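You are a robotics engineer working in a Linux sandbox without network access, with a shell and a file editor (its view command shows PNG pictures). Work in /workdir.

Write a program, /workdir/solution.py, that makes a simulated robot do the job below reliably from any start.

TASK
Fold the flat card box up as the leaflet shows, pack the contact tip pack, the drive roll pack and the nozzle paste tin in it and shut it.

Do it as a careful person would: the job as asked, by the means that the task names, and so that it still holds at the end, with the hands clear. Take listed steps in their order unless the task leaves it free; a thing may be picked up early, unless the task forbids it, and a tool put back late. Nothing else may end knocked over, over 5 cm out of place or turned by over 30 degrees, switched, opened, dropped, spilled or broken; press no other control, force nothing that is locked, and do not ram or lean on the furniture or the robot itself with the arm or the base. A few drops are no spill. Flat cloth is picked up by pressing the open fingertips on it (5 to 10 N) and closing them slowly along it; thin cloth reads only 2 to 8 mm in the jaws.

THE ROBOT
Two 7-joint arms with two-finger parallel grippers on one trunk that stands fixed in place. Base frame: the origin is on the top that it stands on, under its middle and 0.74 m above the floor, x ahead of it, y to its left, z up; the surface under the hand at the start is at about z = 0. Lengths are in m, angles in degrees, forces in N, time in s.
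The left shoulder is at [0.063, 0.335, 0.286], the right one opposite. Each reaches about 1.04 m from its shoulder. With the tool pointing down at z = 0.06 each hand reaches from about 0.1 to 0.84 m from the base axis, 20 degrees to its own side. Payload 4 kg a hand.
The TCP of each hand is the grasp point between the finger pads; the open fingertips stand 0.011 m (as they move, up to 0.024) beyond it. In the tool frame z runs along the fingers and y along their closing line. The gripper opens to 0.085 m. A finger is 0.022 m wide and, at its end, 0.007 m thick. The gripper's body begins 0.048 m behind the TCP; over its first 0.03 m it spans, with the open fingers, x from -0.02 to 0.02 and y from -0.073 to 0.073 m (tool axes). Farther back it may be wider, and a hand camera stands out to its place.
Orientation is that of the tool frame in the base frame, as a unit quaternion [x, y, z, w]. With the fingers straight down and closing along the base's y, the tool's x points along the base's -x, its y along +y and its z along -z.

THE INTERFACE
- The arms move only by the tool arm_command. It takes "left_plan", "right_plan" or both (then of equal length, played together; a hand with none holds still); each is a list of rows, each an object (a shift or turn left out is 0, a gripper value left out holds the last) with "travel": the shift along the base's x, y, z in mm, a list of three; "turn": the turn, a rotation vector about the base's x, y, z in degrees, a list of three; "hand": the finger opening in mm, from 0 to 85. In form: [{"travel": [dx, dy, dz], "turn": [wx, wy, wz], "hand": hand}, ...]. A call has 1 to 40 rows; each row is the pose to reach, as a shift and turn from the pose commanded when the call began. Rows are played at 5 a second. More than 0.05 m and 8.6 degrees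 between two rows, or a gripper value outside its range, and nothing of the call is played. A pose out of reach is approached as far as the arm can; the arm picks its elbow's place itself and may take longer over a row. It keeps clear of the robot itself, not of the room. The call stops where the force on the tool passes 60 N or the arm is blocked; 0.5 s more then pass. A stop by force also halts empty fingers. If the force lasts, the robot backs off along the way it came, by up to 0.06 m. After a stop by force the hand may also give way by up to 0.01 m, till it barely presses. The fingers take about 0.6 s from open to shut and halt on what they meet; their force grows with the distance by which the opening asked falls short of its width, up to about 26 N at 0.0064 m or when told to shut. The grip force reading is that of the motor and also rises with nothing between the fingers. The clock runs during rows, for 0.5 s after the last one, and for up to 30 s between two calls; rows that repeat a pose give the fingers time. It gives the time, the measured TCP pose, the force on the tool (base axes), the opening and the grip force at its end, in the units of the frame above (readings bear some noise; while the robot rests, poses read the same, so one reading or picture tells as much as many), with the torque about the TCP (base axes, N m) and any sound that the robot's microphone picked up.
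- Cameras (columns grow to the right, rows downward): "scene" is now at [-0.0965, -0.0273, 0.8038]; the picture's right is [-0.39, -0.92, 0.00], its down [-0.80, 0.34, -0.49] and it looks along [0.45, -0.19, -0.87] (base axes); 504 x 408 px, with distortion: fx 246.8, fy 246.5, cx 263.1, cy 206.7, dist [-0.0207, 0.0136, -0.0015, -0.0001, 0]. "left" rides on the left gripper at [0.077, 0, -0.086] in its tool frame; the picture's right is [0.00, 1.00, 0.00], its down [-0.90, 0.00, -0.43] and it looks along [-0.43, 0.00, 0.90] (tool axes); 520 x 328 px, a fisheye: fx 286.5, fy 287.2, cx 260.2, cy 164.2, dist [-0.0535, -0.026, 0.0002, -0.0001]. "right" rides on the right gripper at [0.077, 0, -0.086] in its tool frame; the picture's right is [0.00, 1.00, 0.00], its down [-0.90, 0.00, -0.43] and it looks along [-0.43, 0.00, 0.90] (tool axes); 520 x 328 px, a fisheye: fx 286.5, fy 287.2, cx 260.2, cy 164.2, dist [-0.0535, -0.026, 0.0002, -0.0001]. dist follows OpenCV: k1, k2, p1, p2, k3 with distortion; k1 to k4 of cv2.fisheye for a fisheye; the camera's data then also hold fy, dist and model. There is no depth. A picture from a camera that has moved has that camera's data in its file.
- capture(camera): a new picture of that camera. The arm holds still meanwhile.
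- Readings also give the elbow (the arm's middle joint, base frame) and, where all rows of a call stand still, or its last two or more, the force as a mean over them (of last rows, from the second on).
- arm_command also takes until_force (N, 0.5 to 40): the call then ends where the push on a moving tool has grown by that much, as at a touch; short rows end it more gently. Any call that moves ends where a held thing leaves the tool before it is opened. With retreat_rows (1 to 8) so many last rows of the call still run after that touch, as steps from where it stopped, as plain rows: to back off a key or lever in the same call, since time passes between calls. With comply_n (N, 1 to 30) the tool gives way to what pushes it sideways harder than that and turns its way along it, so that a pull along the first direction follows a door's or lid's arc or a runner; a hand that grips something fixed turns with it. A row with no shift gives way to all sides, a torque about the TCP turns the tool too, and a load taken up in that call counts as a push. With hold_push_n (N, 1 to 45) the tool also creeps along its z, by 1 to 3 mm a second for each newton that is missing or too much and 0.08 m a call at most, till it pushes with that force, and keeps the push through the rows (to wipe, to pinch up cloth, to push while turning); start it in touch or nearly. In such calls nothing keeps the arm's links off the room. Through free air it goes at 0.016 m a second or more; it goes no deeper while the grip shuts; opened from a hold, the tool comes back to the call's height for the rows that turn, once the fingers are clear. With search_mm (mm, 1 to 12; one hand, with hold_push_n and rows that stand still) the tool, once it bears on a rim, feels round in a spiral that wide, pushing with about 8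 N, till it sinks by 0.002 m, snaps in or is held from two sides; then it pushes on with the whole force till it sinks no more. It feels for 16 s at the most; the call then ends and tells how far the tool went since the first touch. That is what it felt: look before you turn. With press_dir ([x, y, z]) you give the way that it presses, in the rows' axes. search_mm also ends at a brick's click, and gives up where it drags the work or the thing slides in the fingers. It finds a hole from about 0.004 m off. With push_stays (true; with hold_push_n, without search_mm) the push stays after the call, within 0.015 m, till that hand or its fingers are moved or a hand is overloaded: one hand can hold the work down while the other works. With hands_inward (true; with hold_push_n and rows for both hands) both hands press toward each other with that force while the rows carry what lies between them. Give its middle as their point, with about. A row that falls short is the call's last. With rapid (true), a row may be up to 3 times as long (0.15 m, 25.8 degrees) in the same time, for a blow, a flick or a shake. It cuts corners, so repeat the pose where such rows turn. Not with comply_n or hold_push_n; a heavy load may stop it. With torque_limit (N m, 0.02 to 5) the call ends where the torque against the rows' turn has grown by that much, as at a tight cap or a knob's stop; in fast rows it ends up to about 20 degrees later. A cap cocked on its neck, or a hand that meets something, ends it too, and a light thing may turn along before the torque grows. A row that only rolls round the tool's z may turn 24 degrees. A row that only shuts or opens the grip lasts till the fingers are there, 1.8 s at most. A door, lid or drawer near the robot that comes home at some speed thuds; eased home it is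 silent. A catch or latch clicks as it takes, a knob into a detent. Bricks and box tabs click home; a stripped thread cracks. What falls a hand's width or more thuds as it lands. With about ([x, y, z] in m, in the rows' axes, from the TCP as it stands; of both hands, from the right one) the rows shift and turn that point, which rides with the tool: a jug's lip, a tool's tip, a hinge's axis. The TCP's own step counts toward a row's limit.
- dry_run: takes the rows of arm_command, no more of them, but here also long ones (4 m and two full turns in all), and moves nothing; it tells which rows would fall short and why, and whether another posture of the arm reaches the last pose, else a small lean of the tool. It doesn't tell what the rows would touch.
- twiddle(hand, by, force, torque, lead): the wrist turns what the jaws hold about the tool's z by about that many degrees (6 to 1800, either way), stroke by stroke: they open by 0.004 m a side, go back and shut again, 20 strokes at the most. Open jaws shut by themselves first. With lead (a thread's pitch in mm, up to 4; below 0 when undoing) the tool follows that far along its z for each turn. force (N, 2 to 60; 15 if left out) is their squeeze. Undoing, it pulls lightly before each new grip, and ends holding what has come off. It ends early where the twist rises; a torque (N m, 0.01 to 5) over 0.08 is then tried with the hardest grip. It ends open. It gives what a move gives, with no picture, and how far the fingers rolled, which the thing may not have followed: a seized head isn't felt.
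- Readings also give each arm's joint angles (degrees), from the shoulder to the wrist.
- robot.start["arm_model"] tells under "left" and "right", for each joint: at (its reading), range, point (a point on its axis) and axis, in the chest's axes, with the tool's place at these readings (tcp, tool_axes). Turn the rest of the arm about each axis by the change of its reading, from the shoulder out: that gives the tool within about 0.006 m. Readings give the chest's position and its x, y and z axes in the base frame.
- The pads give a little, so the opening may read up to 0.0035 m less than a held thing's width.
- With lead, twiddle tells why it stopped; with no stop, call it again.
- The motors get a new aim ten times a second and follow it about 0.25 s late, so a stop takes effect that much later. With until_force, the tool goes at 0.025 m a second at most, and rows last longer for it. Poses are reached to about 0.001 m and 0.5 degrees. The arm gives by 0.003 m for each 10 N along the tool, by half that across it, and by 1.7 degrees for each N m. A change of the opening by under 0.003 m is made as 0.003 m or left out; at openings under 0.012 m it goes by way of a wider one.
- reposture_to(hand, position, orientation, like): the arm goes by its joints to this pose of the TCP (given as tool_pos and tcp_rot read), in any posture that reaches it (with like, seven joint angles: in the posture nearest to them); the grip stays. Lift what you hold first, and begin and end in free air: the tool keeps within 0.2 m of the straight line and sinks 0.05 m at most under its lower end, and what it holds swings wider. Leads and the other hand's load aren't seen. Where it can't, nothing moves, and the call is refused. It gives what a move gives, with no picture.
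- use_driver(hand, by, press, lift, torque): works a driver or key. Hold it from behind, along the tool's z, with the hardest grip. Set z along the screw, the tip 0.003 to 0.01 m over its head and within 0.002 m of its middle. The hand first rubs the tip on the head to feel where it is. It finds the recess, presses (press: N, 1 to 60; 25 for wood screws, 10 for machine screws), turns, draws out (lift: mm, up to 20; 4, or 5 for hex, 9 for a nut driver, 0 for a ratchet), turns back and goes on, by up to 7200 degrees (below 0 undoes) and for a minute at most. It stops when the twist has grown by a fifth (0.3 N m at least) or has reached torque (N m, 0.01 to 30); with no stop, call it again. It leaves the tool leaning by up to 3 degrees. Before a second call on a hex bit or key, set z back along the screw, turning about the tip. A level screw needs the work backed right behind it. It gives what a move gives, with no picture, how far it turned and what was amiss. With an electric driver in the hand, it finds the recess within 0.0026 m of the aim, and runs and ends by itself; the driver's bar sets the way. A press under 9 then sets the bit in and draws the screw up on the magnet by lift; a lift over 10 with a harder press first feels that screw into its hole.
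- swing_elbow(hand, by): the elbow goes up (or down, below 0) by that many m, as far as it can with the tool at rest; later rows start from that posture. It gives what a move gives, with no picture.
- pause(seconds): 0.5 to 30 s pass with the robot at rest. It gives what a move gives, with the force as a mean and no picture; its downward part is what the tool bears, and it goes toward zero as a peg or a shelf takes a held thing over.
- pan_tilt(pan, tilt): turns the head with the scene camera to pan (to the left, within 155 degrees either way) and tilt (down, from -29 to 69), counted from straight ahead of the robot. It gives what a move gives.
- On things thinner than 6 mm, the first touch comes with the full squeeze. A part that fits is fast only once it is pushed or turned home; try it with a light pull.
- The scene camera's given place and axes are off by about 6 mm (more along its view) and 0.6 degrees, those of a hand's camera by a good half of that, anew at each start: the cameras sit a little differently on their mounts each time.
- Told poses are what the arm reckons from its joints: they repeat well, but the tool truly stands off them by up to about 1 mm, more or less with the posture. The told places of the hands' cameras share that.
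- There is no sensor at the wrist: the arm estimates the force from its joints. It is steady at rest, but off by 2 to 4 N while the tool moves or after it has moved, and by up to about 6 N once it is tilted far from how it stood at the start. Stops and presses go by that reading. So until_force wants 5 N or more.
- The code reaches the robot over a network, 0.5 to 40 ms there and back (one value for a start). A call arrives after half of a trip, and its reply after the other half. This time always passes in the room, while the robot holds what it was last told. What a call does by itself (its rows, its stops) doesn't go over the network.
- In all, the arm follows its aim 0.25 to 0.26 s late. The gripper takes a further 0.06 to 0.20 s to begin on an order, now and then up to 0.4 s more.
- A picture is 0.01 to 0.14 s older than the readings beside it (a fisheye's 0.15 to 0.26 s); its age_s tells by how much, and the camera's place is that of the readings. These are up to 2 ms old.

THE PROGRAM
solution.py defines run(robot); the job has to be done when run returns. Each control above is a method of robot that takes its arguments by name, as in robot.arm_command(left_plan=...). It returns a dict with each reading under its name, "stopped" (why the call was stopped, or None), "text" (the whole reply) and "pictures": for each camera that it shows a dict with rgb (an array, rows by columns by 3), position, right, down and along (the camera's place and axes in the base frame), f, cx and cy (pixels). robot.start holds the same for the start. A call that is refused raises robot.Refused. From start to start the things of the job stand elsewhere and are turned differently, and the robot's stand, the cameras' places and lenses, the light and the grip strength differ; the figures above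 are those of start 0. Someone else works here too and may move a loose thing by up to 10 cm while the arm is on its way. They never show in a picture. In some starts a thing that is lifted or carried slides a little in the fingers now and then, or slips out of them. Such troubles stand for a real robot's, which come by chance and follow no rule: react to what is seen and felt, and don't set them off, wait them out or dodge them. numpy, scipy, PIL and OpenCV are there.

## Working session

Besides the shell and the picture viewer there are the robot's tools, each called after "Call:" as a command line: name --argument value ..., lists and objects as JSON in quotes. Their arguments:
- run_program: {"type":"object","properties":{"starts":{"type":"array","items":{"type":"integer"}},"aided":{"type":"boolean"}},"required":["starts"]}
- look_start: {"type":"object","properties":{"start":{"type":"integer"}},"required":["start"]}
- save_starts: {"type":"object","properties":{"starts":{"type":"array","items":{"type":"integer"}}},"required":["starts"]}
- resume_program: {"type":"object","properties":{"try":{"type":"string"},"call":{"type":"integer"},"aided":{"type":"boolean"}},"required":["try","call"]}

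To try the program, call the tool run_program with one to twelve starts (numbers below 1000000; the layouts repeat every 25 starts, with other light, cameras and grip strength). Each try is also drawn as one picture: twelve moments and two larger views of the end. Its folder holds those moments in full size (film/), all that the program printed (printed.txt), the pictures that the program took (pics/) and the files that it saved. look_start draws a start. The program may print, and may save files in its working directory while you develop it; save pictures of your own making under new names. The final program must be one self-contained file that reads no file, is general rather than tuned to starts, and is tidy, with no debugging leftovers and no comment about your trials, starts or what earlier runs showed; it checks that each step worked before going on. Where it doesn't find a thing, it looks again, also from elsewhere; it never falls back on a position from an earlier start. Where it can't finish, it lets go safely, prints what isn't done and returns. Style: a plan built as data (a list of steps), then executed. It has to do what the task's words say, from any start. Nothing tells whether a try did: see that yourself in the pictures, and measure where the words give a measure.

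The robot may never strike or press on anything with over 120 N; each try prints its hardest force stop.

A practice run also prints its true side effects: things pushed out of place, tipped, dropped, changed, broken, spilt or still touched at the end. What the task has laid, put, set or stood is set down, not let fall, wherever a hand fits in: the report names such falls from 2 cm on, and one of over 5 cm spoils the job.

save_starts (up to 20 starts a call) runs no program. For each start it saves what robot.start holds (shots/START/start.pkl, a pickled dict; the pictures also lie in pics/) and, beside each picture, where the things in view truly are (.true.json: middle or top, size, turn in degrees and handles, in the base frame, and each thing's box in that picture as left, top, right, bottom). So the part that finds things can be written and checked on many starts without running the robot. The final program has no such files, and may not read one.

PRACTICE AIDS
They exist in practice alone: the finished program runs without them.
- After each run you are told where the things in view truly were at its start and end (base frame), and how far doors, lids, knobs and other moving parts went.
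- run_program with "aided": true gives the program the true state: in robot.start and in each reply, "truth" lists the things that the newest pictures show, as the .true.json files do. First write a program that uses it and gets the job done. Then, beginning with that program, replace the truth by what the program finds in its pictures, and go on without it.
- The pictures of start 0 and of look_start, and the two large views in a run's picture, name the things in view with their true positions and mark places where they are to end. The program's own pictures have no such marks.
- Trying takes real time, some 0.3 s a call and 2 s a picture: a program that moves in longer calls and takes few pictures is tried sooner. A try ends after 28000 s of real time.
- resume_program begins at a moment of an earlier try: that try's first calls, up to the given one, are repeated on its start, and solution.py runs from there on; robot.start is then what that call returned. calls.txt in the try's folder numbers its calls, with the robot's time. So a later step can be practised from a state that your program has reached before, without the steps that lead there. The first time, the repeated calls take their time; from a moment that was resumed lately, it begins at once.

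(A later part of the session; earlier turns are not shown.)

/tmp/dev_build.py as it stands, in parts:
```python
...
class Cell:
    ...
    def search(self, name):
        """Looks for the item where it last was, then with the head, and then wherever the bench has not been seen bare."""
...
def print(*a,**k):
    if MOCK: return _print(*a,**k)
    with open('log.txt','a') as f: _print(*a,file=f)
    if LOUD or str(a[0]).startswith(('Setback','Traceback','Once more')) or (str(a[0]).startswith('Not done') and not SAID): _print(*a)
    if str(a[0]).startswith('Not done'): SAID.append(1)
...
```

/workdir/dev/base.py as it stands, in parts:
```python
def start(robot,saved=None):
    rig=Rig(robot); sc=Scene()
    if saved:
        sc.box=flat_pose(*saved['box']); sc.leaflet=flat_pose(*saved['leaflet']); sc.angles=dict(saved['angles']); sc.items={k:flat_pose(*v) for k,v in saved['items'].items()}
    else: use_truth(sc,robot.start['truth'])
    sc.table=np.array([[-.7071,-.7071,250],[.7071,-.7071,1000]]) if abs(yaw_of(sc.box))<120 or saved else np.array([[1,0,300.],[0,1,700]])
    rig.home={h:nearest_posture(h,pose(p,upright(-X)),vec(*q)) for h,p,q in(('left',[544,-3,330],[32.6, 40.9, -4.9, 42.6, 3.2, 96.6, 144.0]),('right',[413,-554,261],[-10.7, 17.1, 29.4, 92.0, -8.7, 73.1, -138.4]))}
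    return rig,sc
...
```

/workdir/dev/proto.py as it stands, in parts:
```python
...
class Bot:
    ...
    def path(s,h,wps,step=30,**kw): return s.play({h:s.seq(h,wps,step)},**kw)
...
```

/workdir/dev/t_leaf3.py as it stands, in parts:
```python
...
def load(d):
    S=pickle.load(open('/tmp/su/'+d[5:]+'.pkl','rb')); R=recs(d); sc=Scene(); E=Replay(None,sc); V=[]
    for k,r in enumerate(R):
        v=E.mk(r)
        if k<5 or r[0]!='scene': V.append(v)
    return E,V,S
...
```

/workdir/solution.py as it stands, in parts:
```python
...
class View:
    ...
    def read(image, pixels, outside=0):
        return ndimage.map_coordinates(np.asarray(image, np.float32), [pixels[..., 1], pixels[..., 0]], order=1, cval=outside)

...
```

View /workdir/pics/tinmiss.png

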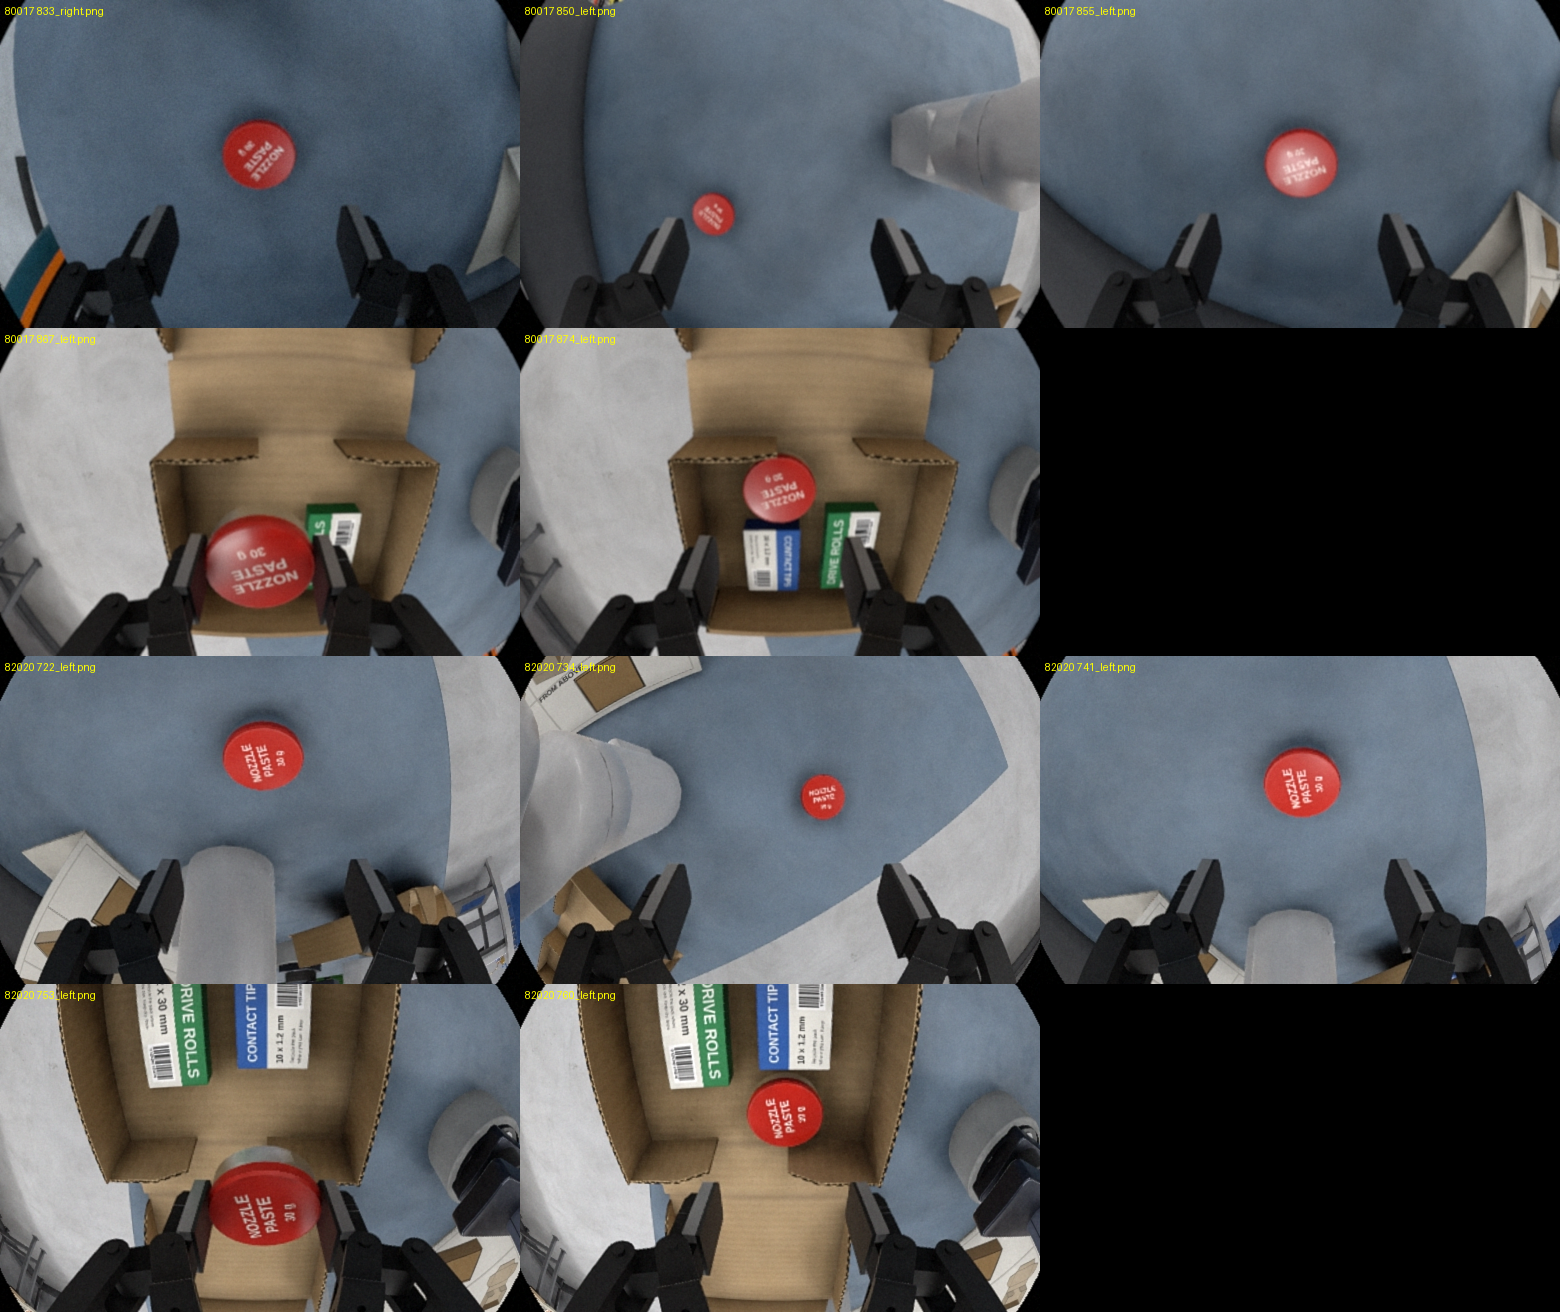

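```bash
cd /workdir && cat runs/103_start82020/pics/722_left.json | head -c 700; echo; python3 - <<'E'
import json,numpy as np,cv2,glob,os
from PIL import Image
def tin(s,n):
    d=json.load(open(f'runs/{s}/pics/{n}.json')); a=np.asarray(Image.open(f'runs/{s}/pics/{n}.png').convert('RGB')).astype(float)
    red=(a[...,0]>1.5*a[...,1])&(a[...,0]>1.5*a[...,2])&(a[...,0]>60)
    c=max(cv2.findContours(red.astype(np.uint8),cv2.RETR_EXTERNAL,cv2.CHAIN_APPROX_NONE)[0],key=cv2.contourArea).astype(float)
    K=np.array([[d['f'],0,d['cx']],[0,d['fy'],d['cy']],[0,0,1]])
    u=cv2.fisheye.undistortPoints(c,K,np.array(d['dist'],float))[:,0]
    r=u[:,:1]*d['right']+u[:,1:]*d['down']+d['along']; p=np.array(d['position'])
    q=p+r*((0.017-p[2])/r[:,2:])
    (x,y),rad=cv2.minEnclosingCircle((q[:,:2]*1000).astype(np.float32))
    print(s,n,round(x,1),round(y,1),round(rad,1),'cam',np.round(p*1000))
for s,ns in (('103_start80017',['833_right','850_left','855_left']),('103_start82020',['722_left','734_left','741_left']),('103_start84005',['623_right'])):
    for n in ns: tin(s,n)
for s,n in (('103_start80017',833),('103_start82020',722)):
    pics=sorted({int(os.path.basename(f).split('_')[0]) for f in glob.glob(f'runs/{s}/pics/*.png')})[1:]
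    lines=open(f'runs/{s}/calls.txt').read().splitlines()
    caps=[i for i,l in enumerate(lines) if 'capture' in l]
    k=caps[pics.index(n)]
    print(s,'; '.join(lines[k-1:k+32]))
E
grep -n "def move" -A48 solution.py | head -120; grep -n "^def grasp" -A14 solution.py
```

```text
{"position": [0.2231, 0.5456, 0.1573], "right": [0.8661, -0.4998, -0.0012], "down": [-0.3233, -0.5621, 0.7612], "along": [-0.3811, -0.659, -0.6484], "f": 286.5, "cx": 260.2, "cy": 164.2, "fy": 287.2, "dist": [-0.0535, -0.026, 0.0002, -0.0001], "model": "fisheye", "age_s": 0.166}
103_start80017 833_right -120.8 298.3 25.6 cam [-43. 298. 194.]
103_start80017 850_left -197.9 241.8 25.9 cam [-120.  330.  328.]
103_start80017 855_left -202.1 243.3 26.0 cam [-130.  286.  194.]
103_start82020 722_left 170.9 452.7 26.9 cam [223. 546. 157.]
103_start82020 734_left 169.7 507.1 25.6 cam [124. 446. 326.]
103_start82020 741_left 172.5 506.3 26.3 cam [218. 589. 177.]
103_start84005 623_right 389.9 -619.3 25.6 cam [ 472. -661.  178.]
103_start80017 800 1244.7 s pause; 801 1244.7 s capture; 802 1244.8 s capture; 803 1246.0 s arm_command; 804 1247.7 s arm_command; 805 1249.3 s arm_command; 806 1250.8 s arm_command; 807 1252.8 s arm_command; 808 1254.6 s reposture_to; 809 1256.0 s reposture_to; 810 1257.2 s reposture_to; 811 1259.3 s reposture_to; 812 1261.8 s reposture_to; 813 1265.5 s reposture_to; 814 1268.5 s reposture_to; 815 1271.9 s reposture_to; 816 1273.2 s arm_command; 817 1274.3 s pause; 818 1274.3 s capture; 819 1274.3 s capture; 820 1277.4 s reposture_to; 821 1278.3 s arm_command; 822 1279.4 s pause; 823 1279.4 s capture; 824 1279.5 s capture; 825 1280.7 s arm_command; 826 1282.4 s arm_command; 827 1284.0 s arm_command; 828 1285.3 s arm_command; 829 1286.9 s reposture_to; 830 1291.1 s reposture_to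; 831 1293.8 s reposture_to; 832 1297.8 s reposture_to
103_start82020 693 1056.6 s pause; 694 1056.6 s capture; 695 1056.6 s capture; 696 1057.8 s arm_command; 697 1059.5 s arm_command; 698 1060.8 s arm_command; 699 1062.1 s arm_command; 700 1064.0 s arm_command; 701 1068.3 s reposture_to; 702 1072.4 s reposture_to; 703 1073.7 s reposture_to; 704 1074.8 s arm_command; 705 1075.8 s pause; 706 1075.8 s capture; 707 1075.8 s capture; 708 1077.3 s reposture_to; 709 1081.5 s reposture_to; 710 1085.6 s reposture_to; 711 1086.5 s arm_command; 712 1087.5 s pause; 713 1087.5 s capture; 714 1087.6 s capture; 715 1088.7 s arm_command; 716 1090.4 s arm_command; 717 1092.0 s arm_command; 718 1093.2 s arm_command; 719 1098.2 s reposture_to; 720 1099.3 s reposture_to; 721 1100.5 s reposture_to; 722 1102.1 s reposture_to; 723 1103.7 s pan_tilt; 724 1104.7 s pause; 725 1104.7 s capture
810:    def move(self, hand, *waypoints, **options):
811-        self.play({hand: waypoints}, **options)
812-
813-    def push(self, hand, *waypoints, limit=20):
814-        """Moves the hand slowly against card, which should give way before the force grows by the limit."""
815-        self.move(hand, *waypoints, step=8, until_force=limit)
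816-        if self.reading["stopped"]:
817-            raise Trouble("the card did not give way")
818-
819-    def nudge(self, hand, shift, **options):
820-        self.move(hand, shifted(self.aim[hand], shift), **options)
821-
822-    def can_shift(self, hand, shift):
823-        rows = [{"travel": (share * shift).tolist()} for share in (0.2, 0.5, 1)]
824-        return "fall short" not in self.call("dry_run", **{hand + "_plan": rows})["text"]
825-
826-    def grip(self, hand, opening):
827-        self.move(hand, (self.aim[hand], opening))
828-
829-    def wait(self, seconds):
830-        self.take(self.call("pause", seconds=seconds))
831-
832-    def loaded(self, hand, target, force):
833-        """The pose to ask for so that the fingertips push with that force when they are at the target."""
834-        give = compliance(hand, self.posture(hand)) @ force
835-        return shifted(target, give * min(1, MOST_GIVE / max(norm(give), 1)))
836-
837-    def bear(self, hand, target, force, leeway):
838-        """Pushes with the force from about the target on, till the fingertips go no further. Gives their pose."""
839-        direction, here = unit(force), target
840-        for _ in range(6):
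841-            self.move(hand, self.loaded(hand, here, force), step=5)
842-            further = (self.measured(hand) - here)[:3, 3] @ direction
843-            here = shifted(here, further * direction)
844-            if abs((here - target)[:3, 3] @ direction) > leeway:
845-                break
846-            if abs(further) < 1:
847-                return here
848-        raise Trouble("the hand found nothing to bear on where it should be")
849-
850-    def insist(self, hand):
851-        """Makes up for how far the arm gives under its load."""
852-        target = self.aim[hand][:3, 3]
853-        for _ in range(3):
854-            missing = target - self.measured(hand)[:3, 3]
855-            if np.linalg.norm(missing) < 1 or np.linalg.norm(self.force(hand)) > 24:
856-                break
857-            self.nudge(hand, missing)
858-
1811:def grasp(span, lean):
1812-    """The pose of a hand that holds an item across its length (span 0) or width (span 1), in the item's frame."""
1813-    axes = upright(X, X, lean)
1814-    return flat_pose(0, 0, 90 - 90 * span) @ pose(vec(0, 0, 3 + 11 * abs(axes[2, 0])) + 8 * axes[:, 2] * vec(1, 1, 0), axes)
1815-
1816-
1817-class PackingJob(Job):
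1818-    """Takes an item by one of the grasps from where it lies to one of some places, given in the box frame with their costs.
1819-
1820-    The pairs of hand and grasp that have been tried are dearer."""
1821-
1822-    def __init__(self, name, places, grasps, tried, shape, scene):
1823-        item, rise, self.tried = ITEMS[name], 80 * Z, tried
1824-        self.room = replace(scene, items={other: frame for other, frame in scene.items.items() if other != name})
1825-
```

```bash
cd /workdir && python3 - <<'E'
import random,os,re
used={int(re.search(r'start(\d+)',d).group(1)) for d in os.listdir('runs') if 'start' in d}
r=random.SystemRandom(); lay=r.sample(range(25),24)
s=[r.randrange(4000,39999)*25+l for l in lay]
assert not used&set(s)
print(s[:12],s[12:])
E
df -h /workdir | tail -1; du -sh runs
```

```text
[795630, 699377, 301278, 833936, 702244, 801110, 496834, 943441, 616049, 941137, 761289, 385943] [135140, 298720, 176608, 264596, 722542, 507582, 855476, 621456, 179050, 810854, 433488, 446673]
/dev/vda        252G   14G   68G  18% /
13G	runs
```

Call:
run_program --starts '[795630,699377,301278,833936,702244,801110,496834,943441,616049,941137,761289,385943]'

```text
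start 795630: the program ran to its end; ended at 1046 s after 658 calls; force stops 0; side effects: none; picture: runs/104_start795630/film.png
truly, at the start (base frame, m): flat card box middle [0.274, -0.418, 0.002], turned 53.0 degrees; contact tip pack middle [0.557, -0.499, 0.009], turned -125.0 degrees; flat card box inside top [0.273, -0.417, 0.003], turned 53.0 degrees; drive roll pack middle [0.468, -0.67, 0.009], turned 155.0 degrees; nozzle paste tin middle [0.389, -0.617, 0.01], turned 118.0 degrees; leaflet middle [0.468, -0.148, 0.133], turned -54.0 degrees; flat card box inner wall middle [0.404, -0.516, 0.002], turned to -0.0 degrees (shut 90.0, open 0.0); flat card box wall top middle [0.38, -0.498, 0.002], turned to -0.0 degrees (shut 90.0, open 0.0); flat card box left front ear middle [0.287, -0.57, 0.002], turned to -0.0 degrees (shut 90.0, open 0.0); flat card box front wall middle [0.356, -0.48, 0.002], turned to -0.0 degrees (shut 90.0, open 0.0); flat card box right front ear middle [0.424, -0.39, 0.002], turned to -0.0 degrees (shut 90.0, open 0.0); flat card box left side middle [0.206, -0.508, 0.002], turned to -0.0 degrees (shut 90.0, open 0.0); flat card box right side middle [0.343, -0.328, 0.002], turned to -0.0 degrees (shut 90.0, open 0.0); flat card box right back ear middle [0.261, -0.266, 0.002], turned to 0.0 degrees (shut 90.0, open 0.0); flat card box right lid wing middle [0.174, -0.212, 0.002], turned to 0.0 degrees (shut 90.0, open 0.0); flat card box left back ear middle [0.124, -0.445, 0.002], turned to 0.0 degrees (shut 90.0, open 0.0)
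truly, at the end (base frame, m): flat card box middle [0.32, -0.373, 0.002], turned 141.0 degrees; flat card box left lid wing middle [0.381, -0.427, 0.034], turned to 92.6 degrees (shut 90.0, open 0.0); flat card box left side middle [0.388, -0.427, 0.028], turned to 89.8 degrees (shut 90.0, open 0.0); flat card box back wall middle [0.272, -0.434, 0.028], turned to 87.7 degrees (shut 90.0, open 0.0); flat card box lid middle [0.316, -0.379, 0.054], turned to 92.7 degrees (shut 90.0, open 0.0); leaflet middle [0.468, -0.148, 0.133], turned -54.0 degrees; flat card box wall top middle [0.366, -0.316, 0.055], turned to 79.7 degrees (shut 90.0, open 0.0); flat card box lid flap middle [0.361, -0.322, 0.031], turned to 87.1 degrees (shut 90.0, open 0.0); flat card box inner wall middle [0.364, -0.319, 0.03], turned to 99.4 degrees (shut 90.0, open 0.0); flat card box front wall middle [0.368, -0.313, 0.028], turned to 89.6 degrees (shut 90.0, open 0.0); flat card box right side middle [0.253, -0.319, 0.028], turned to 90.0 degrees (shut 90.0, open 0.0)
truly, parts that move: flat card box inner wall turns from 90 (shut) to 0 (open) degrees: -0 at the start, -0 to 109.2 on the way, 99.4 at the end; flat card box wall top turns from 90 (shut) to 0 (open) degrees: -0 at the start, -0 to 90.4 on the way, 79.7 at the end; flat card box left front ear turns from 90 (shut) to 0 (open) degrees: -0 at the start, -73.6 to 172 on the way, 89.6 at the end; flat card box front wall turns from 90 (shut) to 0 (open) degrees: -0 at the start, -0.1 to 90.5 on the way, 89.6 at the end; flat card box right front ear turns from 90 (shut) to 0 (open) degrees: -0 at the start, -75.6 to 172 on the way, 89.6 at the end; flat card box left side turns from 90 (shut) to 0 (open) degrees: -0 at the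 start, -0 to 159.5 on the way, 89.8 at the end; flat card box right side turns from 90 (shut) to 0 (open) degrees: -0 at the start, -0 to 160.1 on the way, 90 at the end; flat card box right back ear turns from 90 (shut) to 0 (open) degrees: 0 at the start, -75.6 to 172 on the way, 90.3 at the end
Done: raise the right side
Done: raise the left side
Done: fold the left back ear in
Done: fold the right front ear in
Done: fold the left front ear in
Done: fold the right back ear in
Done: roll the front wall over the ears and lock it
Done: bend the lid's flap up as a handle
Done: fold the back wall up and lay the lid back
Done: fold the lid's flap
Done: fold the lid's left wing
Done: fold the lid's right wing
Done: pack the contact tip pack
Done: pack the drive roll pack
Done: pack the nozzle paste tin
Done: shut the lid and tuck it in

start 699377: the program ran to its end; ended at 1089 s after 713 calls; force stops 0; side effects: none; picture: runs/104_start699377/film.png
truly, at the start (base frame, m): flat card box middle [0.279, -0.358, 0.002], turned 55.0 degrees; contact tip pack middle [0.396, -0.56, 0.009], turned -160.0 degrees; flat card box inside top [0.277, -0.357, 0.003], turned 55.0 degrees; drive roll pack middle [0.522, -0.445, 0.009], turned 44.0 degrees; nozzle paste tin middle [0.575, -0.619, 0.01], turned 76.0 degrees; leaflet middle [0.506, -0.158, 0.133], turned -36.0 degrees; flat card box left front ear middle [0.297, -0.509, 0.002], turned to -0.0 degrees (shut 90.0, open 0.0); flat card box inner wall middle [0.411, -0.452, 0.002], turned to -0.0 degrees (shut 90.0, open 0.0); flat card box wall top middle [0.387, -0.435, 0.002], turned to -0.0 degrees (shut 90.0, open 0.0); flat card box front wall middle [0.363, -0.418, 0.002], turned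 to -0.0 degrees (shut 90.0, open 0.0); flat card box left side middle [0.213, -0.45, 0.002], turned to -0.0 degrees (shut 90.0, open 0.0); flat card box right side middle [0.344, -0.266, 0.002], turned to -0.0 degrees (shut 90.0, open 0.0); flat card box right front ear middle [0.428, -0.325, 0.002], turned to -0.0 degrees (shut 90.0, open 0.0); flat card box right back ear middle [0.261, -0.206, 0.002], turned to 0.0 degrees (shut 90.0, open 0.0)
truly, at the end (base frame, m): flat card box middle [0.341, -0.366, 0.002], turned 153.0 degrees; flat card box lid middle [0.338, -0.373, 0.054], turned to 92.6 degrees (shut 90.0, open 0.0); flat card box left lid wing middle [0.411, -0.407, 0.034], turned to 92.5 degrees (shut 90.0, open 0.0); flat card box left side middle [0.418, -0.406, 0.028], turned to 89.8 degrees (shut 90.0, open 0.0); flat card box back wall middle [0.305, -0.435, 0.028], turned to 87.7 degrees (shut 90.0, open 0.0); flat card box wall top middle [0.375, -0.301, 0.055], turned to 84.0 degrees (shut 90.0, open 0.0); flat card box lid flap middle [0.371, -0.308, 0.032], turned to 87.2 degrees (shut 90.0, open 0.0); flat card box inner wall middle [0.373, -0.304, 0.029], turned to 95.2 degrees (shut 90.0, open 0.0); flat card box front wall middle [0.376, -0.298, 0.028], turned to 89.5 degrees (shut 90.0, open 0.0); flat card box right side middle [0.264, -0.327, 0.028], turned to 90.4 degrees (shut 90.0, open 0.0); leaflet middle [0.506, -0.158, 0.133], turned -36.0 degrees
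truly, parts that move: flat card box left front ear turns from 90 (shut) to 0 (open) degrees: -0 at the start, -72.2 to 172 on the way, 89.6 at the end; flat card box inner wall turns from 90 (shut) to 0 (open) degrees: -0 at the start, -0 to 109 on the way, 95.2 at the end; flat card box wall top turns from 90 (shut) to 0 (open) degrees: -0 at the start, -0 to 98.5 on the way, 84 at the end; flat card box front wall turns from 90 (shut) to 0 (open) degrees: -0 at the start, -0.1 to 91.1 on the way, 89.5 at the end; flat card box left side turns from 90 (shut) to 0 (open) degrees: -0 at the start, -0 to 159 on the way, 89.8 at the end; flat card box right side turns from 90 (shut) to 0 (open) degrees: -0 at the start, -0 to 158.9 on the way, 90.4 at the end; flat card box right front ear turns from 90 (shut) to 0 (open) degrees: -0 at the start, -71.8 to 172 on the way, 89.6 at the end; flat card box right back ear turns from 90 (shut) to 0 (open) degrees: 0 at the start, -71.7 to 172 on the way, 90.5 at the end
Done: raise the right side
Done: raise the left side
Done: fold the left front ear in
Done: fold the right back ear in
Done: fold the right front ear in
Done: fold the left back ear in
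Done: roll the front wall over the ears and lock it
Done: bend the lid's flap up as a handle
Done: fold the back wall up and lay the lid back
Done: fold the lid's flap
Done: fold the lid's left wing
Done: fold the lid's right wing
Done: pack the contact tip pack
Done: pack the drive roll pack
Done: pack the nozzle paste tin
Done: shut the lid and tuck it in

start 301278: the program ran to its end; ended at 1145 s after 731 calls; force stops 0; side effects: none; picture: runs/104_start301278/film.png
truly, at the start (base frame, m): flat card box middle [0.212, -0.255, 0.002], turned 54.0 degrees; contact tip pack middle [0.249, -0.542, 0.009], turned 168.0 degrees; flat card box inside top [0.211, -0.254, 0.003], turned 54.0 degrees; drive roll pack middle [0.441, -0.374, 0.009], turned 118.0 degrees; nozzle paste tin middle [0.384, -0.522, 0.01], turned 131.0 degrees; leaflet middle [0.496, -0.1, 0.133], turned -51.0 degrees; flat card box right side middle [0.278, -0.163, 0.002], turned to -0.0 degrees (shut 90.0, open 0.0); flat card box right back ear middle [0.195, -0.103, 0.002], turned to 0.0 degrees (shut 90.0, open 0.0); flat card box right front ear middle [0.361, -0.223, 0.002], turned to -0.0 degrees (shut 90.0, open 0.0); flat card box right lid wing middle [0.106, -0.052, 0.002], turned to 0.0 degrees (shut 90.0, open 0.0); flat card box inner wall middle [0.344, -0.35, 0.002], turned to -0.0 degrees (shut 90.0, open 0.0); flat card box back wall middle [0.128, -0.194, 0.002], turned to -0.0 degrees (shut 90.0, open 0.0); flat card box wall top middle [0.32, -0.333, 0.002], turned to -0.0 degrees (shut 90.0, open 0.0); flat card box front wall middle [0.296, -0.315, 0.002], turned to -0.0 degrees (shut 90.0, open 0.0); flat card box left front ear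 middle [0.229, -0.406, 0.002], turned to -0.0 degrees (shut 90.0, open 0.0); flat card box lid middle [0.049, -0.137, 0.002], turned to 0.0 degrees (shut 90.0, open 0.0)
truly, at the end (base frame, m): flat card box middle [0.204, -0.146, 0.002], turned -155.0 degrees; flat card box wall top middle [0.173, -0.08, 0.055], turned to 80.3 degrees (shut 90.0, open 0.0); flat card box left side middle [0.282, -0.109, 0.028], turned to 90.1 degrees (shut 90.0, open 0.0); flat card box front wall middle [0.171, -0.077, 0.028], turned to 89.5 degrees (shut 90.0, open 0.0); flat card box inner wall middle [0.174, -0.083, 0.03], turned to 98.8 degrees (shut 90.0, open 0.0); flat card box lid flap middle [0.176, -0.087, 0.032], turned to 87.3 degrees (shut 90.0, open 0.0); leaflet middle [0.496, -0.1, 0.133], turned -51.0 degrees; flat card box lid middle [0.207, -0.153, 0.054], turned to 92.4 degrees (shut 90.0, open 0.0); flat card box right front ear middle [0.121, -0.104, 0.028], turned to 89.6 degrees (shut 90.0, open 0.0); flat card box back wall middle [0.237, -0.217, 0.028], turned to 87.7 degrees (shut 90.0, open 0.0); flat card box right lid wing middle [0.132, -0.184, 0.034], turned to 92.8 degrees (shut 90.0, open 0.0); flat card box right side middle [0.126, -0.183, 0.028], turned to 89.7 degrees (shut 90.0, open 0.0)
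truly, parts that move: flat card box right side turns from 90 (shut) to 0 (open) degrees: -0 at the start, -0 to 160.5 on the way, 89.7 at the end; flat card box right back ear turns from 90 (shut) to 0 (open) degrees: 0 at the start, -76.7 to 172 on the way, 90.1 at the end; flat card box right front ear turns from 90 (shut) to 0 (open) degrees: -0 at the start, -76.7 to 172 on the way, 89.6 at the end; flat card box right lid wing turns from 90 (shut) to 0 (open) degrees: 0 at the start, 0 to 158.7 on the way, 92.8 at the end; flat card box inner wall turns from 90 (shut) to 0 (open) degrees: -0 at the start, -0 to 108.7 on the way, 98.8 at the end; flat card box back wall turns from 90 (shut) to 0 (open) degrees: -0 at the start, -0.4 to 90.5 on the way, 87.7 at the end; flat card box wall top turns from 90 (shut) to 0 (open) degrees: -0 at the start, -0 to 92.9 on the way, 80.3 at the end; flat card box front wall turns from 90 (shut) to 0 (open) degrees: -0 at the start, -0 to 90.5 on the way, 89.5 at the end
Done: raise the right side
Done: raise the left side
Done: fold the right front ear in
Done: fold the right back ear in
Done: fold the left front ear in
Done: fold the left back ear in
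Done: roll the front wall over the ears and lock it
Done: bend the lid's flap up as a handle
Done: fold the back wall up and lay the lid back
Done: fold the lid's flap
Done: fold the lid's right wing
Done: fold the lid's left wing
Setback: the contact tip pack is not where it was
Once more: pack the contact tip pack
Done: pack the contact tip pack
Done: pack the drive roll pack
Done: pack the nozzle paste tin
Done: shut the lid and tuck it in

start 833936: the program ran to its end; ended at 991 s after 650 calls; force stops 0; side effects: none; picture: runs/104_start833936/film.png
truly, at the start (base frame, m): flat card box middle [0.273, -0.413, 0.002], turned 19.0 degrees; contact tip pack middle [0.491, -0.542, 0.009], turned -123.0 degrees; flat card box inside top [0.272, -0.411, 0.003], turned 19.0 degrees; drive roll pack middle [0.427, -0.637, 0.009], turned -52.0 degrees; nozzle paste tin middle [0.578, -0.592, 0.01], turned -117.0 degrees; leaflet middle [0.52, -0.192, 0.133], turned -45.0 degrees; flat card box inner wall middle [0.325, -0.567, 0.002], turned to -0.0 degrees (shut 90.0, open 0.0); flat card box wall top middle [0.316, -0.539, 0.002], turned to -0.0 degrees (shut 90.0, open 0.0); flat card box right front ear middle [0.413, -0.474, 0.002], turned to -0.0 degrees (shut 90.0, open 0.0); flat card box front wall middle [0.306, -0.511, 0.002], turned to -0.0 degrees (shut 90.0, open 0.0); flat card box left front ear middle [0.199, -0.546, 0.002], turned to -0.0 degrees (shut 90.0, open 0.0); flat card box right side middle [0.38, -0.377, 0.002], turned to -0.0 degrees (shut 90.0, open 0.0); flat card box right lid wing middle [0.304, -0.187, 0.002], turned to 0.0 degrees (shut 90.0, open 0.0); flat card box right back ear middle [0.347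, -0.28, 0.002], turned to 0.0 degrees (shut 90.0, open 0.0); flat card box left side middle [0.166, -0.449, 0.002], turned to -0.0 degrees (shut 90.0, open 0.0)
truly, at the end (base frame, m): flat card box wall top middle [0.234, -0.221, 0.055], turned to 80.6 degrees (shut 90.0, open 0.0); flat card box front wall middle [0.232, -0.219, 0.028], turned to 89.5 degrees (shut 90.0, open 0.0); flat card box lid flap middle [0.24, -0.227, 0.034], turned to 87.8 degrees (shut 90.0, open 0.0); flat card box inner wall middle [0.237, -0.224, 0.03], turned to 98.5 degrees (shut 90.0, open 0.0); flat card box left side middle [0.348, -0.215, 0.028], turned to 90.1 degrees (shut 90.0, open 0.0)
truly, parts that move: flat card box inner wall turns from 90 (shut) to 0 (open) degrees: -0 at the start, -0 to 108.8 on the way, 98.5 at the end; flat card box wall top turns from 90 (shut) to 0 (open) degrees: -0 at the start, -0 to 94.2 on the way, 80.6 at the end; flat card box right front ear turns from 90 (shut) to 0 (open) degrees: -0 at the start, -76.2 to 172 on the way, 89.6 at the end; flat card box front wall turns from 90 (shut) to 0 (open) degrees: -0 at the start, -0 to 91.3 on the way, 89.5 at the end; flat card box left front ear turns from 90 (shut) to 0 (open) degrees: -0 at the start, -72 to 172 on the way, 89.6 at the end; flat card box right side turns from 90 (shut) to 0 (open) degrees: -0 at the start, -0 to 160.3 on the way, 90 at the end; flat card box right lid wing turns from 90 (shut) to 0 (open) degrees: 0 at the start, 0 to 159.8 on the way, 93.5 at the end; flat card box right back ear turns from 90 (shut) to 0 (open) degrees: 0 at the start, -76.2 to 172.1 on the way, 90 at the end
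Done: raise the right side
Done: raise the left side
Done: fold the left back ear in
Done: fold the right front ear in
Done: fold the right back ear in
Done: fold the left front ear in
Done: roll the front wall over the ears and lock it
Done: bend the lid's flap up as a handle
Done: fold the back wall up and lay the lid back
Done: fold the lid's flap
Done: fold the lid's left wing
Done: fold the lid's right wing
Done: pack the contact tip pack
Done: pack the drive roll pack
Done: pack the nozzle paste tin
Done: shut the lid and tuck it in

start 702244: the program ran to its end; ended at 985 s after 642 calls; force stops 0; side effects: none; picture: runs/104_start702244/film.png
truly, at the start (base frame, m): flat card box middle [0.28, -0.384, 0.002], turned 74.0 degrees; contact tip pack middle [0.565, -0.532, 0.009], turned 9.0 degrees; flat card box inside top [0.278, -0.384, 0.003], turned 74.0 degrees; drive roll pack middle [0.435, -0.594, 0.009], turned 133.0 degrees; nozzle paste tin middle [0.57, -0.669, 0.01], turned -154.0 degrees; leaflet middle [0.505, -0.148, 0.133], turned -35.0 degrees; flat card box left front ear middle [0.347, -0.521, 0.002], turned to -0.0 degrees (shut 90.0, open 0.0); flat card box inner wall middle [0.436, -0.429, 0.002], turned to -0.0 degrees (shut 90.0, open 0.0); flat card box wall top middle [0.408, -0.421, 0.002], turned to -0.0 degrees (shut 90.0, open 0.0); flat card box front wall middle [0.379, -0.413, 0.002], turned to -0.0 degrees (shut 90.0, open 0.0); flat card box left side middle [0.249, -0.493, 0.002], turned to -0.0 degrees (shut 90.0, open 0.0); flat card box right side middle [0.311, -0.275, 0.002], turned to -0.0 degrees (shut 90.0, open 0.0); flat card box right back ear middle [0.212, -0.247, 0.002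], turned to 0.0 degrees (shut 90.0, open 0.0); flat card box right front ear middle [0.409, -0.304, 0.002], turned to -0.0 degrees (shut 90.0, open 0.0)
truly, at the end (base frame, m): flat card box middle [0.298, -0.307, 0.002], turned -124.0 degrees; flat card box wall top middle [0.237, -0.266, 0.055], turned to 79.3 degrees (shut 90.0, open 0.0); flat card box left side middle [0.346, -0.235, 0.028], turned to 90.9 degrees (shut 90.0, open 0.0); flat card box front wall middle [0.234, -0.264, 0.028], turned to 89.6 degrees (shut 90.0, open 0.0); flat card box inner wall middle [0.24, -0.268, 0.03], turned to 99.8 degrees (shut 90.0, open 0.0); leaflet middle [0.505, -0.148, 0.133], turned -35.0 degrees; flat card box lid flap middle [0.244, -0.27, 0.032], turned to 87.3 degrees (shut 90.0, open 0.0); flat card box right side middle [0.251, -0.378, 0.028], turned to 90.7 degrees (shut 90.0, open 0.0); flat card box lid middle [0.304, -0.311, 0.054], turned to 92.4 degrees (shut 90.0, open 0.0); flat card box back wall middle [0.363, -0.35, 0.028], turned to 87.6 degrees (shut 90.0, open 0.0)
truly, parts that move: flat card box left front ear turns from 90 (shut) to 0 (open) degrees: -0 at the start, -72 to 172 on the way, 89.6 at the end; flat card box inner wall turns from 90 (shut) to 0 (open) degrees: -0 at the start, -0 to 109.4 on the way, 99.8 at the end; flat card box wall top turns from 90 (shut) to 0 (open) degrees: -0 at the start, -0 to 90.9 on the way, 79.3 at the end; flat card box front wall turns from 90 (shut) to 0 (open) degrees: -0 at the start, -0.1 to 91.2 on the way, 89.6 at the end; flat card box left side turns from 90 (shut) to 0 (open) degrees: -0 at the start, -0 to 159 on the way, 90.9 at the end; flat card box right side turns from 90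 (shut) to 0 (open) degrees: -0 at the start, -0 to 159.6 on the way, 90.7 at the end; flat card box right back ear turns from 90 (shut) to 0 (open) degrees: 0 at the start, -74 to 172 on the way, 90 at the end; flat card box right front ear turns from 90 (shut) to 0 (open) degrees: -0 at the start, -74.1 to 172 on the way, 89.6 at the end
Done: raise the right side
Done: raise the left side
Done: fold the left front ear in
Done: fold the right back ear in
Done: fold the left back ear in
Done: fold the right front ear in
Done: roll the front wall over the ears and lock it
Done: bend the lid's flap up as a handle
Done: fold the back wall up and lay the lid back
Done: fold the lid's left wing
Done: fold the lid's flap
Done: fold the lid's right wing
Done: pack the contact tip pack
Done: pack the drive roll pack
Done: pack the nozzle paste tin
Done: shut the lid and tuck it in

start 801110: the program ran to its end; ended at 936 s after 599 calls; force stops 0; side effects: none; picture: runs/104_start801110/film.png
truly, at the start (base frame, m): flat card box middle [0.27, -0.39, 0.002], turned 70.0 degrees; contact tip pack middle [0.36, -0.639, 0.009], turned 122.0 degrees; flat card box inside top [0.269, -0.389, 0.003], turned 70.0 degrees; drive roll pack middle [0.469, -0.545, 0.009], turned -60.0 degrees; nozzle paste tin middle [0.459, -0.68, 0.01], turned -27.0 degrees; leaflet middle [0.546, -0.211, 0.133], turned -66.0 degrees; flat card box left front ear middle [0.328, -0.531, 0.002], turned to -0.0 degrees (shut 90.0, open 0.0); flat card box left side middle [0.232, -0.496, 0.002], turned to -0.0 degrees (shut 90.0, open 0.0); flat card box right front ear middle [0.405, -0.318, 0.002], turned to -0.0 degrees (shut 90.0, open 0.0); flat card box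 left back ear middle [0.135, -0.461, 0.002], turned to 0.0 degrees (shut 90.0, open 0.0); flat card box right side middle [0.309, -0.283, 0.002], turned to -0.0 degrees (shut 90.0, open 0.0)
truly, at the end (base frame, m): flat card box middle [0.247, -0.178, 0.002], turned -163.0 degrees; flat card box wall top middle [0.225, -0.108, 0.055], turned to 80.7 degrees (shut 90.0, open 0.0); flat card box front wall middle [0.224, -0.105, 0.028], turned to 89.5 degrees (shut 90.0, open 0.0); flat card box inner wall middle [0.226, -0.112, 0.029], turned to 98.4 degrees (shut 90.0, open 0.0); flat card box lid flap middle [0.228, -0.116, 0.032], turned to 87.3 degrees (shut 90.0, open 0.0); flat card box left side middle [0.329, -0.153, 0.028], turned to 90.5 degrees (shut 90.0, open 0.0); flat card box lid middle [0.249, -0.185, 0.054], turned to 92.5 degrees (shut 90.0, open 0.0); flat card box right lid wing middle [0.171, -0.206, 0.034], turned to 93.0 degrees (shut 90.0, open 0.0); flat card box right side middle [0.164, -0.204, 0.028], turned to 90.5 degrees (shut 90.0, open 0.0); flat card box back wall middle [0.269, -0.253, 0.028], turned to 87.7 degrees (shut 90.0, open 0.0); leaflet middle [0.546, -0.211, 0.133], turned -66.0 degrees
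truly, parts that move: flat card box left front ear turns from 90 (shut) to 0 (open) degrees: -0 at the start, -73.4 to 172 on the way, 89.6 at the end; flat card box left side turns from 90 (shut) to 0 (open) degrees: -0 at the start, -0 to 159.4 on the way, 90.5 at the end; flat card box right front ear turns from 90 (shut) to 0 (open) degrees: -0 at the start, -70.7 to 172 on the way, 89.6 at the end; flat card box left back ear turns from 90 (shut) to 0 (open) degrees: 0 at the start, -73.3 to 172 on the way, 90.7 at the end; flat card box right side turns from 90 (shut) to 0 (open) degrees: -0 at the start, -0 to 158.6 on the way, 90.5 at the end; flat card box left lid wing turns from 90 (shut) to 0 (open) degrees: 0 at the start, 0 to 159.6 on the way, 93.5 at the end; flat card box back wall turns from 90 (shut) to 0 (open) degrees: -0 at the start, -0.7 to 90.5 on the way, 87.7 at the end; flat card box right back ear turns from 90 (shut) to 0 (open) degrees: 0 at the start, -70.6 to 172 on the way, 90.7 at the end
Done: raise the right side
Done: raise the left side
Done: fold the left front ear in
Done: fold the right back ear in
Done: fold the right front ear in
Done: fold the left back ear in
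Done: roll the front wall over the ears and lock it
Done: bend the lid's flap up as a handle
Done: fold the back wall up and lay the lid back
Done: fold the lid's flap
Done: fold the lid's right wing
Done: fold the lid's left wing
Done: pack the contact tip pack
Done: pack the drive roll pack
Done: pack the nozzle paste tin
Done: shut the lid and tuck it in

start 496834: the program ran to its end; ended at 1137 s after 748 calls; force stops 0; side effects: none; picture: runs/104_start496834/film.png
truly, at the start (base frame, m): flat card box middle [0.184, -0.057, 0.002], turned -174.0 degrees; contact tip pack middle [0.215, 0.224, 0.009], turned -176.0 degrees; flat card box inside top [0.184, -0.059, 0.003], turned -174.0 degrees; drive roll pack middle [0.036, 0.155, 0.009], turned 165.0 degrees; nozzle paste tin middle [0.269, 0.147, 0.01], turned -27.0 degrees; flat card box left side middle [0.297, -0.045, 0.002], turned to -0.0 degrees (shut 90.0, open 0.0); flat card box left front ear middle [0.285, 0.057, 0.002], turned to -0.0 degrees (shut 90.0, open 0.0); flat card box left back ear middle [0.308, -0.147, 0.002], turned to 0.0 degrees (shut 90.0, open 0.0); flat card box front wall middle [0.173, 0.045, 0.002], turned to -0.0 degrees (shut 90.0, open 0.0); flat card box wall top middle [0.17, 0.075, 0.002], turned to -0.0 degrees (shut 90.0, open 0.0); flat card box inner wall middle [0.167, 0.104, 0.002], turned to -0.0 degrees (shut 90.0, open 0.0); flat card box back wall middle [0.195, -0.16, 0.002], turned to -0.0 degrees (shut 90.0, open 0.0); flat card box left lid wing middle [0.308, -0.249, 0.002], turned to 0.0 degrees (shut 90.0, open 0.0); flat card box lid middle [0.206, -0.257, 0.002], turned to 0.0 degrees (shut 90.0, open 0.0);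 flat card box right side middle [0.072, -0.07, 0.002], turned to -0.0 degrees (shut 90.0, open 0.0); flat card box right front ear middle [0.061, 0.032, 0.002], turned to -0.0 degrees (shut 90.0, open 0.0)
truly, at the end (base frame, m): flat card box middle [0.232, -0.002, 0.002], turned 176.0 degrees; flat card box wall top middle [0.237, 0.071, 0.055], turned to 80.4 degrees (shut 90.0, open 0.0); flat card box front wall middle [0.237, 0.075, 0.028], turned to 89.6 degrees (shut 90.0, open 0.0); flat card box inner wall middle [0.236, 0.068, 0.03], turned to 98.7 degrees (shut 90.0, open 0.0); flat card box lid flap middle [0.236, 0.063, 0.03], turned to 86.7 degrees (shut 90.0, open 0.0); flat card box left side middle [0.318, -0.007, 0.028], turned to 90.6 degrees (shut 90.0, open 0.0); flat card box lid middle [0.232, -0.009, 0.053], turned to 93.1 degrees (shut 90.0, open 0.0); flat card box back wall middle [0.227, -0.079, 0.028], turned to 87.7 degrees (shut 90.0, open 0.0); flat card box right lid wing middle [0.151, -0.001, 0.033], turned to 92.8 degrees (shut 90.0, open 0.0); flat card box right side middle [0.146, 0.004, 0.028], turned to 90.9 degrees (shut 90.0, open 0.0)
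truly, parts that move: flat card box left side turns from 90 (shut) to 0 (open) degrees: -0 at the start, -0 to 159 on the way, 90.6 at the end; flat card box left front ear turns from 90 (shut) to 0 (open) degrees: -0 at the start, -71.9 to 172 on the way, 89.6 at the end; flat card box left back ear turns from 90 (shut) to 0 (open) degrees: 0 at the start, -71.8 to 172 on the way, 90.5 at the end; flat card box front wall turns from 90 (shut) to 0 (open) degrees: -0 at the start, -0.1 to 90.5 on the way, 89.6 at the end; flat card box wall top turns from 90 (shut) to 0 (open) degrees: -0 at the start, -0.1 to 96.5 on the way, 80.4 at the end; flat card box inner wall turns from 90 (shut) to 0 (open) degrees: -0 at the start, -0 to 109.2 on the way, 98.7 at the end; flat card box back wall turns from 90 (shut) to 0 (open) degrees: -0 at the start, -0.4 to 90.5 on the way, 87.7 at the end; flat card box left lid wing turns from 90 (shut) to 0 (open) degrees: 0 at the start, 0 to 157.7 on the way, 92.5 at the end
Done: raise the right side
Done: raise the left side
Done: fold the left front ear in
Done: fold the right front ear in
Done: fold the right back ear in
Done: fold the left back ear in
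Done: roll the front wall over the ears and lock it
Done: bend the lid's flap up as a handle
Done: fold the back wall up and lay the lid back
Done: fold the lid's left wing
Done: fold the lid's flap
Done: fold the lid's right wing
Done: pack the contact tip pack
Done: pack the drive roll pack
Done: pack the nozzle paste tin
Done: shut the lid and tuck it in

start 943441: the program ran to its end; ended at 1073 s after 695 calls; force stops 0; side effects: none; picture: runs/104_start943441/film.png
truly, at the start (base frame, m): flat card box middle [0.12, -0.17, 0.002], turned -163.0 degrees; contact tip pack middle [0.213, 0.136, 0.009], turned -141.0 degrees; flat card box inside top [0.121, -0.172, 0.003], turned -163.0 degrees; drive roll pack middle [0.135, 0.139, 0.009], turned -85.0 degrees; nozzle paste tin middle [0.174, 0.324, 0.01], turned -31.0 degrees; flat card box left side middle [0.229, -0.138, 0.002], turned to -0.0 degrees (shut 90.0, open 0.0); flat card box left back ear middle [0.258, -0.236, 0.002], turned to 0.0 degrees (shut 90.0, open 0.0); flat card box left front ear middle [0.199, -0.04, 0.002], turned to -0.0 degrees (shut 90.0, open 0.0); flat card box left lid wing middle [0.277, -0.337, 0.002], turned to 0.0 degrees (shut 90.0, open 0.0); flat card box back wall middle [0.15, -0.269, 0.002], turned to -0.0 degrees (shut 90.0, open 0.0)
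truly, at the end (base frame, m): flat card box wall top middle [0.236, -0.26, 0.055], turned to 81.5 degrees (shut 90.0, open 0.0); flat card box front wall middle [0.236, -0.263, 0.028], turned to 89.5 degrees (shut 90.0, open 0.0); flat card box back wall middle [0.238, -0.109, 0.028], turned to 87.7 degrees (shut 90.0, open 0.0); flat card box inner wall middle [0.236, -0.256, 0.029], turned to 97.6 degrees (shut 90.0, open 0.0); flat card box lid flap middle [0.236, -0.252, 0.031], turned to 86.7 degrees (shut 90.0, open 0.0); flat card box right lid wing middle [0.318, -0.184, 0.033], turned to 92.3 degrees (shut 90.0, open 0.0); flat card box right side middle [0.323, -0.188, 0.028], turned to 90.2 degrees (shut 90.0, open 0.0); flat card box lid middle [0.237, -0.179, 0.054], turned to 93.1 degrees (shut 90.0, open 0.0); flat card box left lid wing middle [0.156, -0.181, 0.033], turned to 92.0 degrees (shut 90.0, open 0.0); flat card box left side middle [0.151, -0.185, 0.028], turned to 90.6 degrees (shut 90.0, open 0.0)
truly, parts that move: flat card box left side turns from 90 (shut) to 0 (open) degrees: -0 at the start, -0 to 159.6 on the way, 90.6 at the end; flat card box left back ear turns from 90 (shut) to 0 (open) degrees: 0 at the start, -73.7 to 172 on the way, 89.9 at the end; flat card box left front ear turns from 90 (shut) to 0 (open) degrees: -0 at the start, -73.8 to 172 on the way, 89.6 at the end; flat card box left lid wing turns from 90 (shut) to 0 (open) degrees: 0 at the start, 0 to 156.8 on the way, 92 at the end; flat card box back wall turns from 90 (shut) to 0 (open) degrees: -0 at the start, -0.7 to 90.5 on the way, 87.7 at the end; flat card box lid flap turns from 90 (shut) to 0 (open) degrees: 0 at the start, -20.3 to 120 on the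 way, 86.7 at the end; flat card box lid turns from 90 (shut) to 0 (open) degrees: 0 at the start, -1.1 to 93.1 on the way, 93.1 at the end; flat card box right lid wing turns from 90 (shut) to 0 (open) degrees: 0 at the start, 0 to 157.8 on the way, 92.3 at the end
Done: raise the left side
Done: raise the right side
Done: fold the left back ear in
Done: fold the left front ear in
Done: fold the right front ear in
Done: fold the right back ear in
Done: roll the front wall over the ears and lock it
Done: bend the lid's flap up as a handle
Done: fold the back wall up and lay the lid back
Done: fold the lid's flap
Done: fold the lid's right wing
Done: fold the lid's left wing
Done: pack the contact tip pack
Done: pack the drive roll pack
Done: pack the nozzle paste tin
Done: shut the lid and tuck it in

start 616049: the program ran to its end; ended at 1175 s after 772 calls; force stops 0; side effects: none; picture: runs/104_start616049/film.png
truly, at the start (base frame, m): flat card box middle [0.255, -0.331, 0.002], turned 54.0 degrees; contact tip pack middle [0.461, -0.638, 0.009], turned -64.0 degrees; flat card box inside top [0.254, -0.33, 0.003], turned 54.0 degrees; drive roll pack middle [0.421, -0.558, 0.009], turned -140.0 degrees; nozzle paste tin middle [0.551, -0.564, 0.01], turned 108.0 degrees; leaflet middle [0.45, -0.132, 0.133], turned -49.0 degrees; flat card box inner wall middle [0.387, -0.427, 0.002], turned to -0.0 degrees (shut 90.0, open 0.0); flat card box left front ear middle [0.272, -0.483, 0.002], turned to -0.0 degrees (shut 90.0, open 0.0); flat card box wall top middle [0.363, -0.41, 0.002], turned to -0.0 degrees (shut 90.0, open 0.0); flat card box front wall middle [0.339, -0.392, 0.002], turned to -0.0 degrees (shut 90.0,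 open 0.0); flat card box right back ear middle [0.239, -0.18, 0.002], turned to 0.0 degrees (shut 90.0, open 0.0); flat card box right side middle [0.322, -0.24, 0.002], turned to -0.0 degrees (shut 90.0, open 0.0); flat card box left side middle [0.189, -0.423, 0.002], turned to -0.0 degrees (shut 90.0, open 0.0); flat card box right front ear middle [0.405, -0.3, 0.002], turned to -0.0 degrees (shut 90.0, open 0.0); flat card box right lid wing middle [0.15, -0.129, 0.002], turned to 0.0 degrees (shut 90.0, open 0.0)
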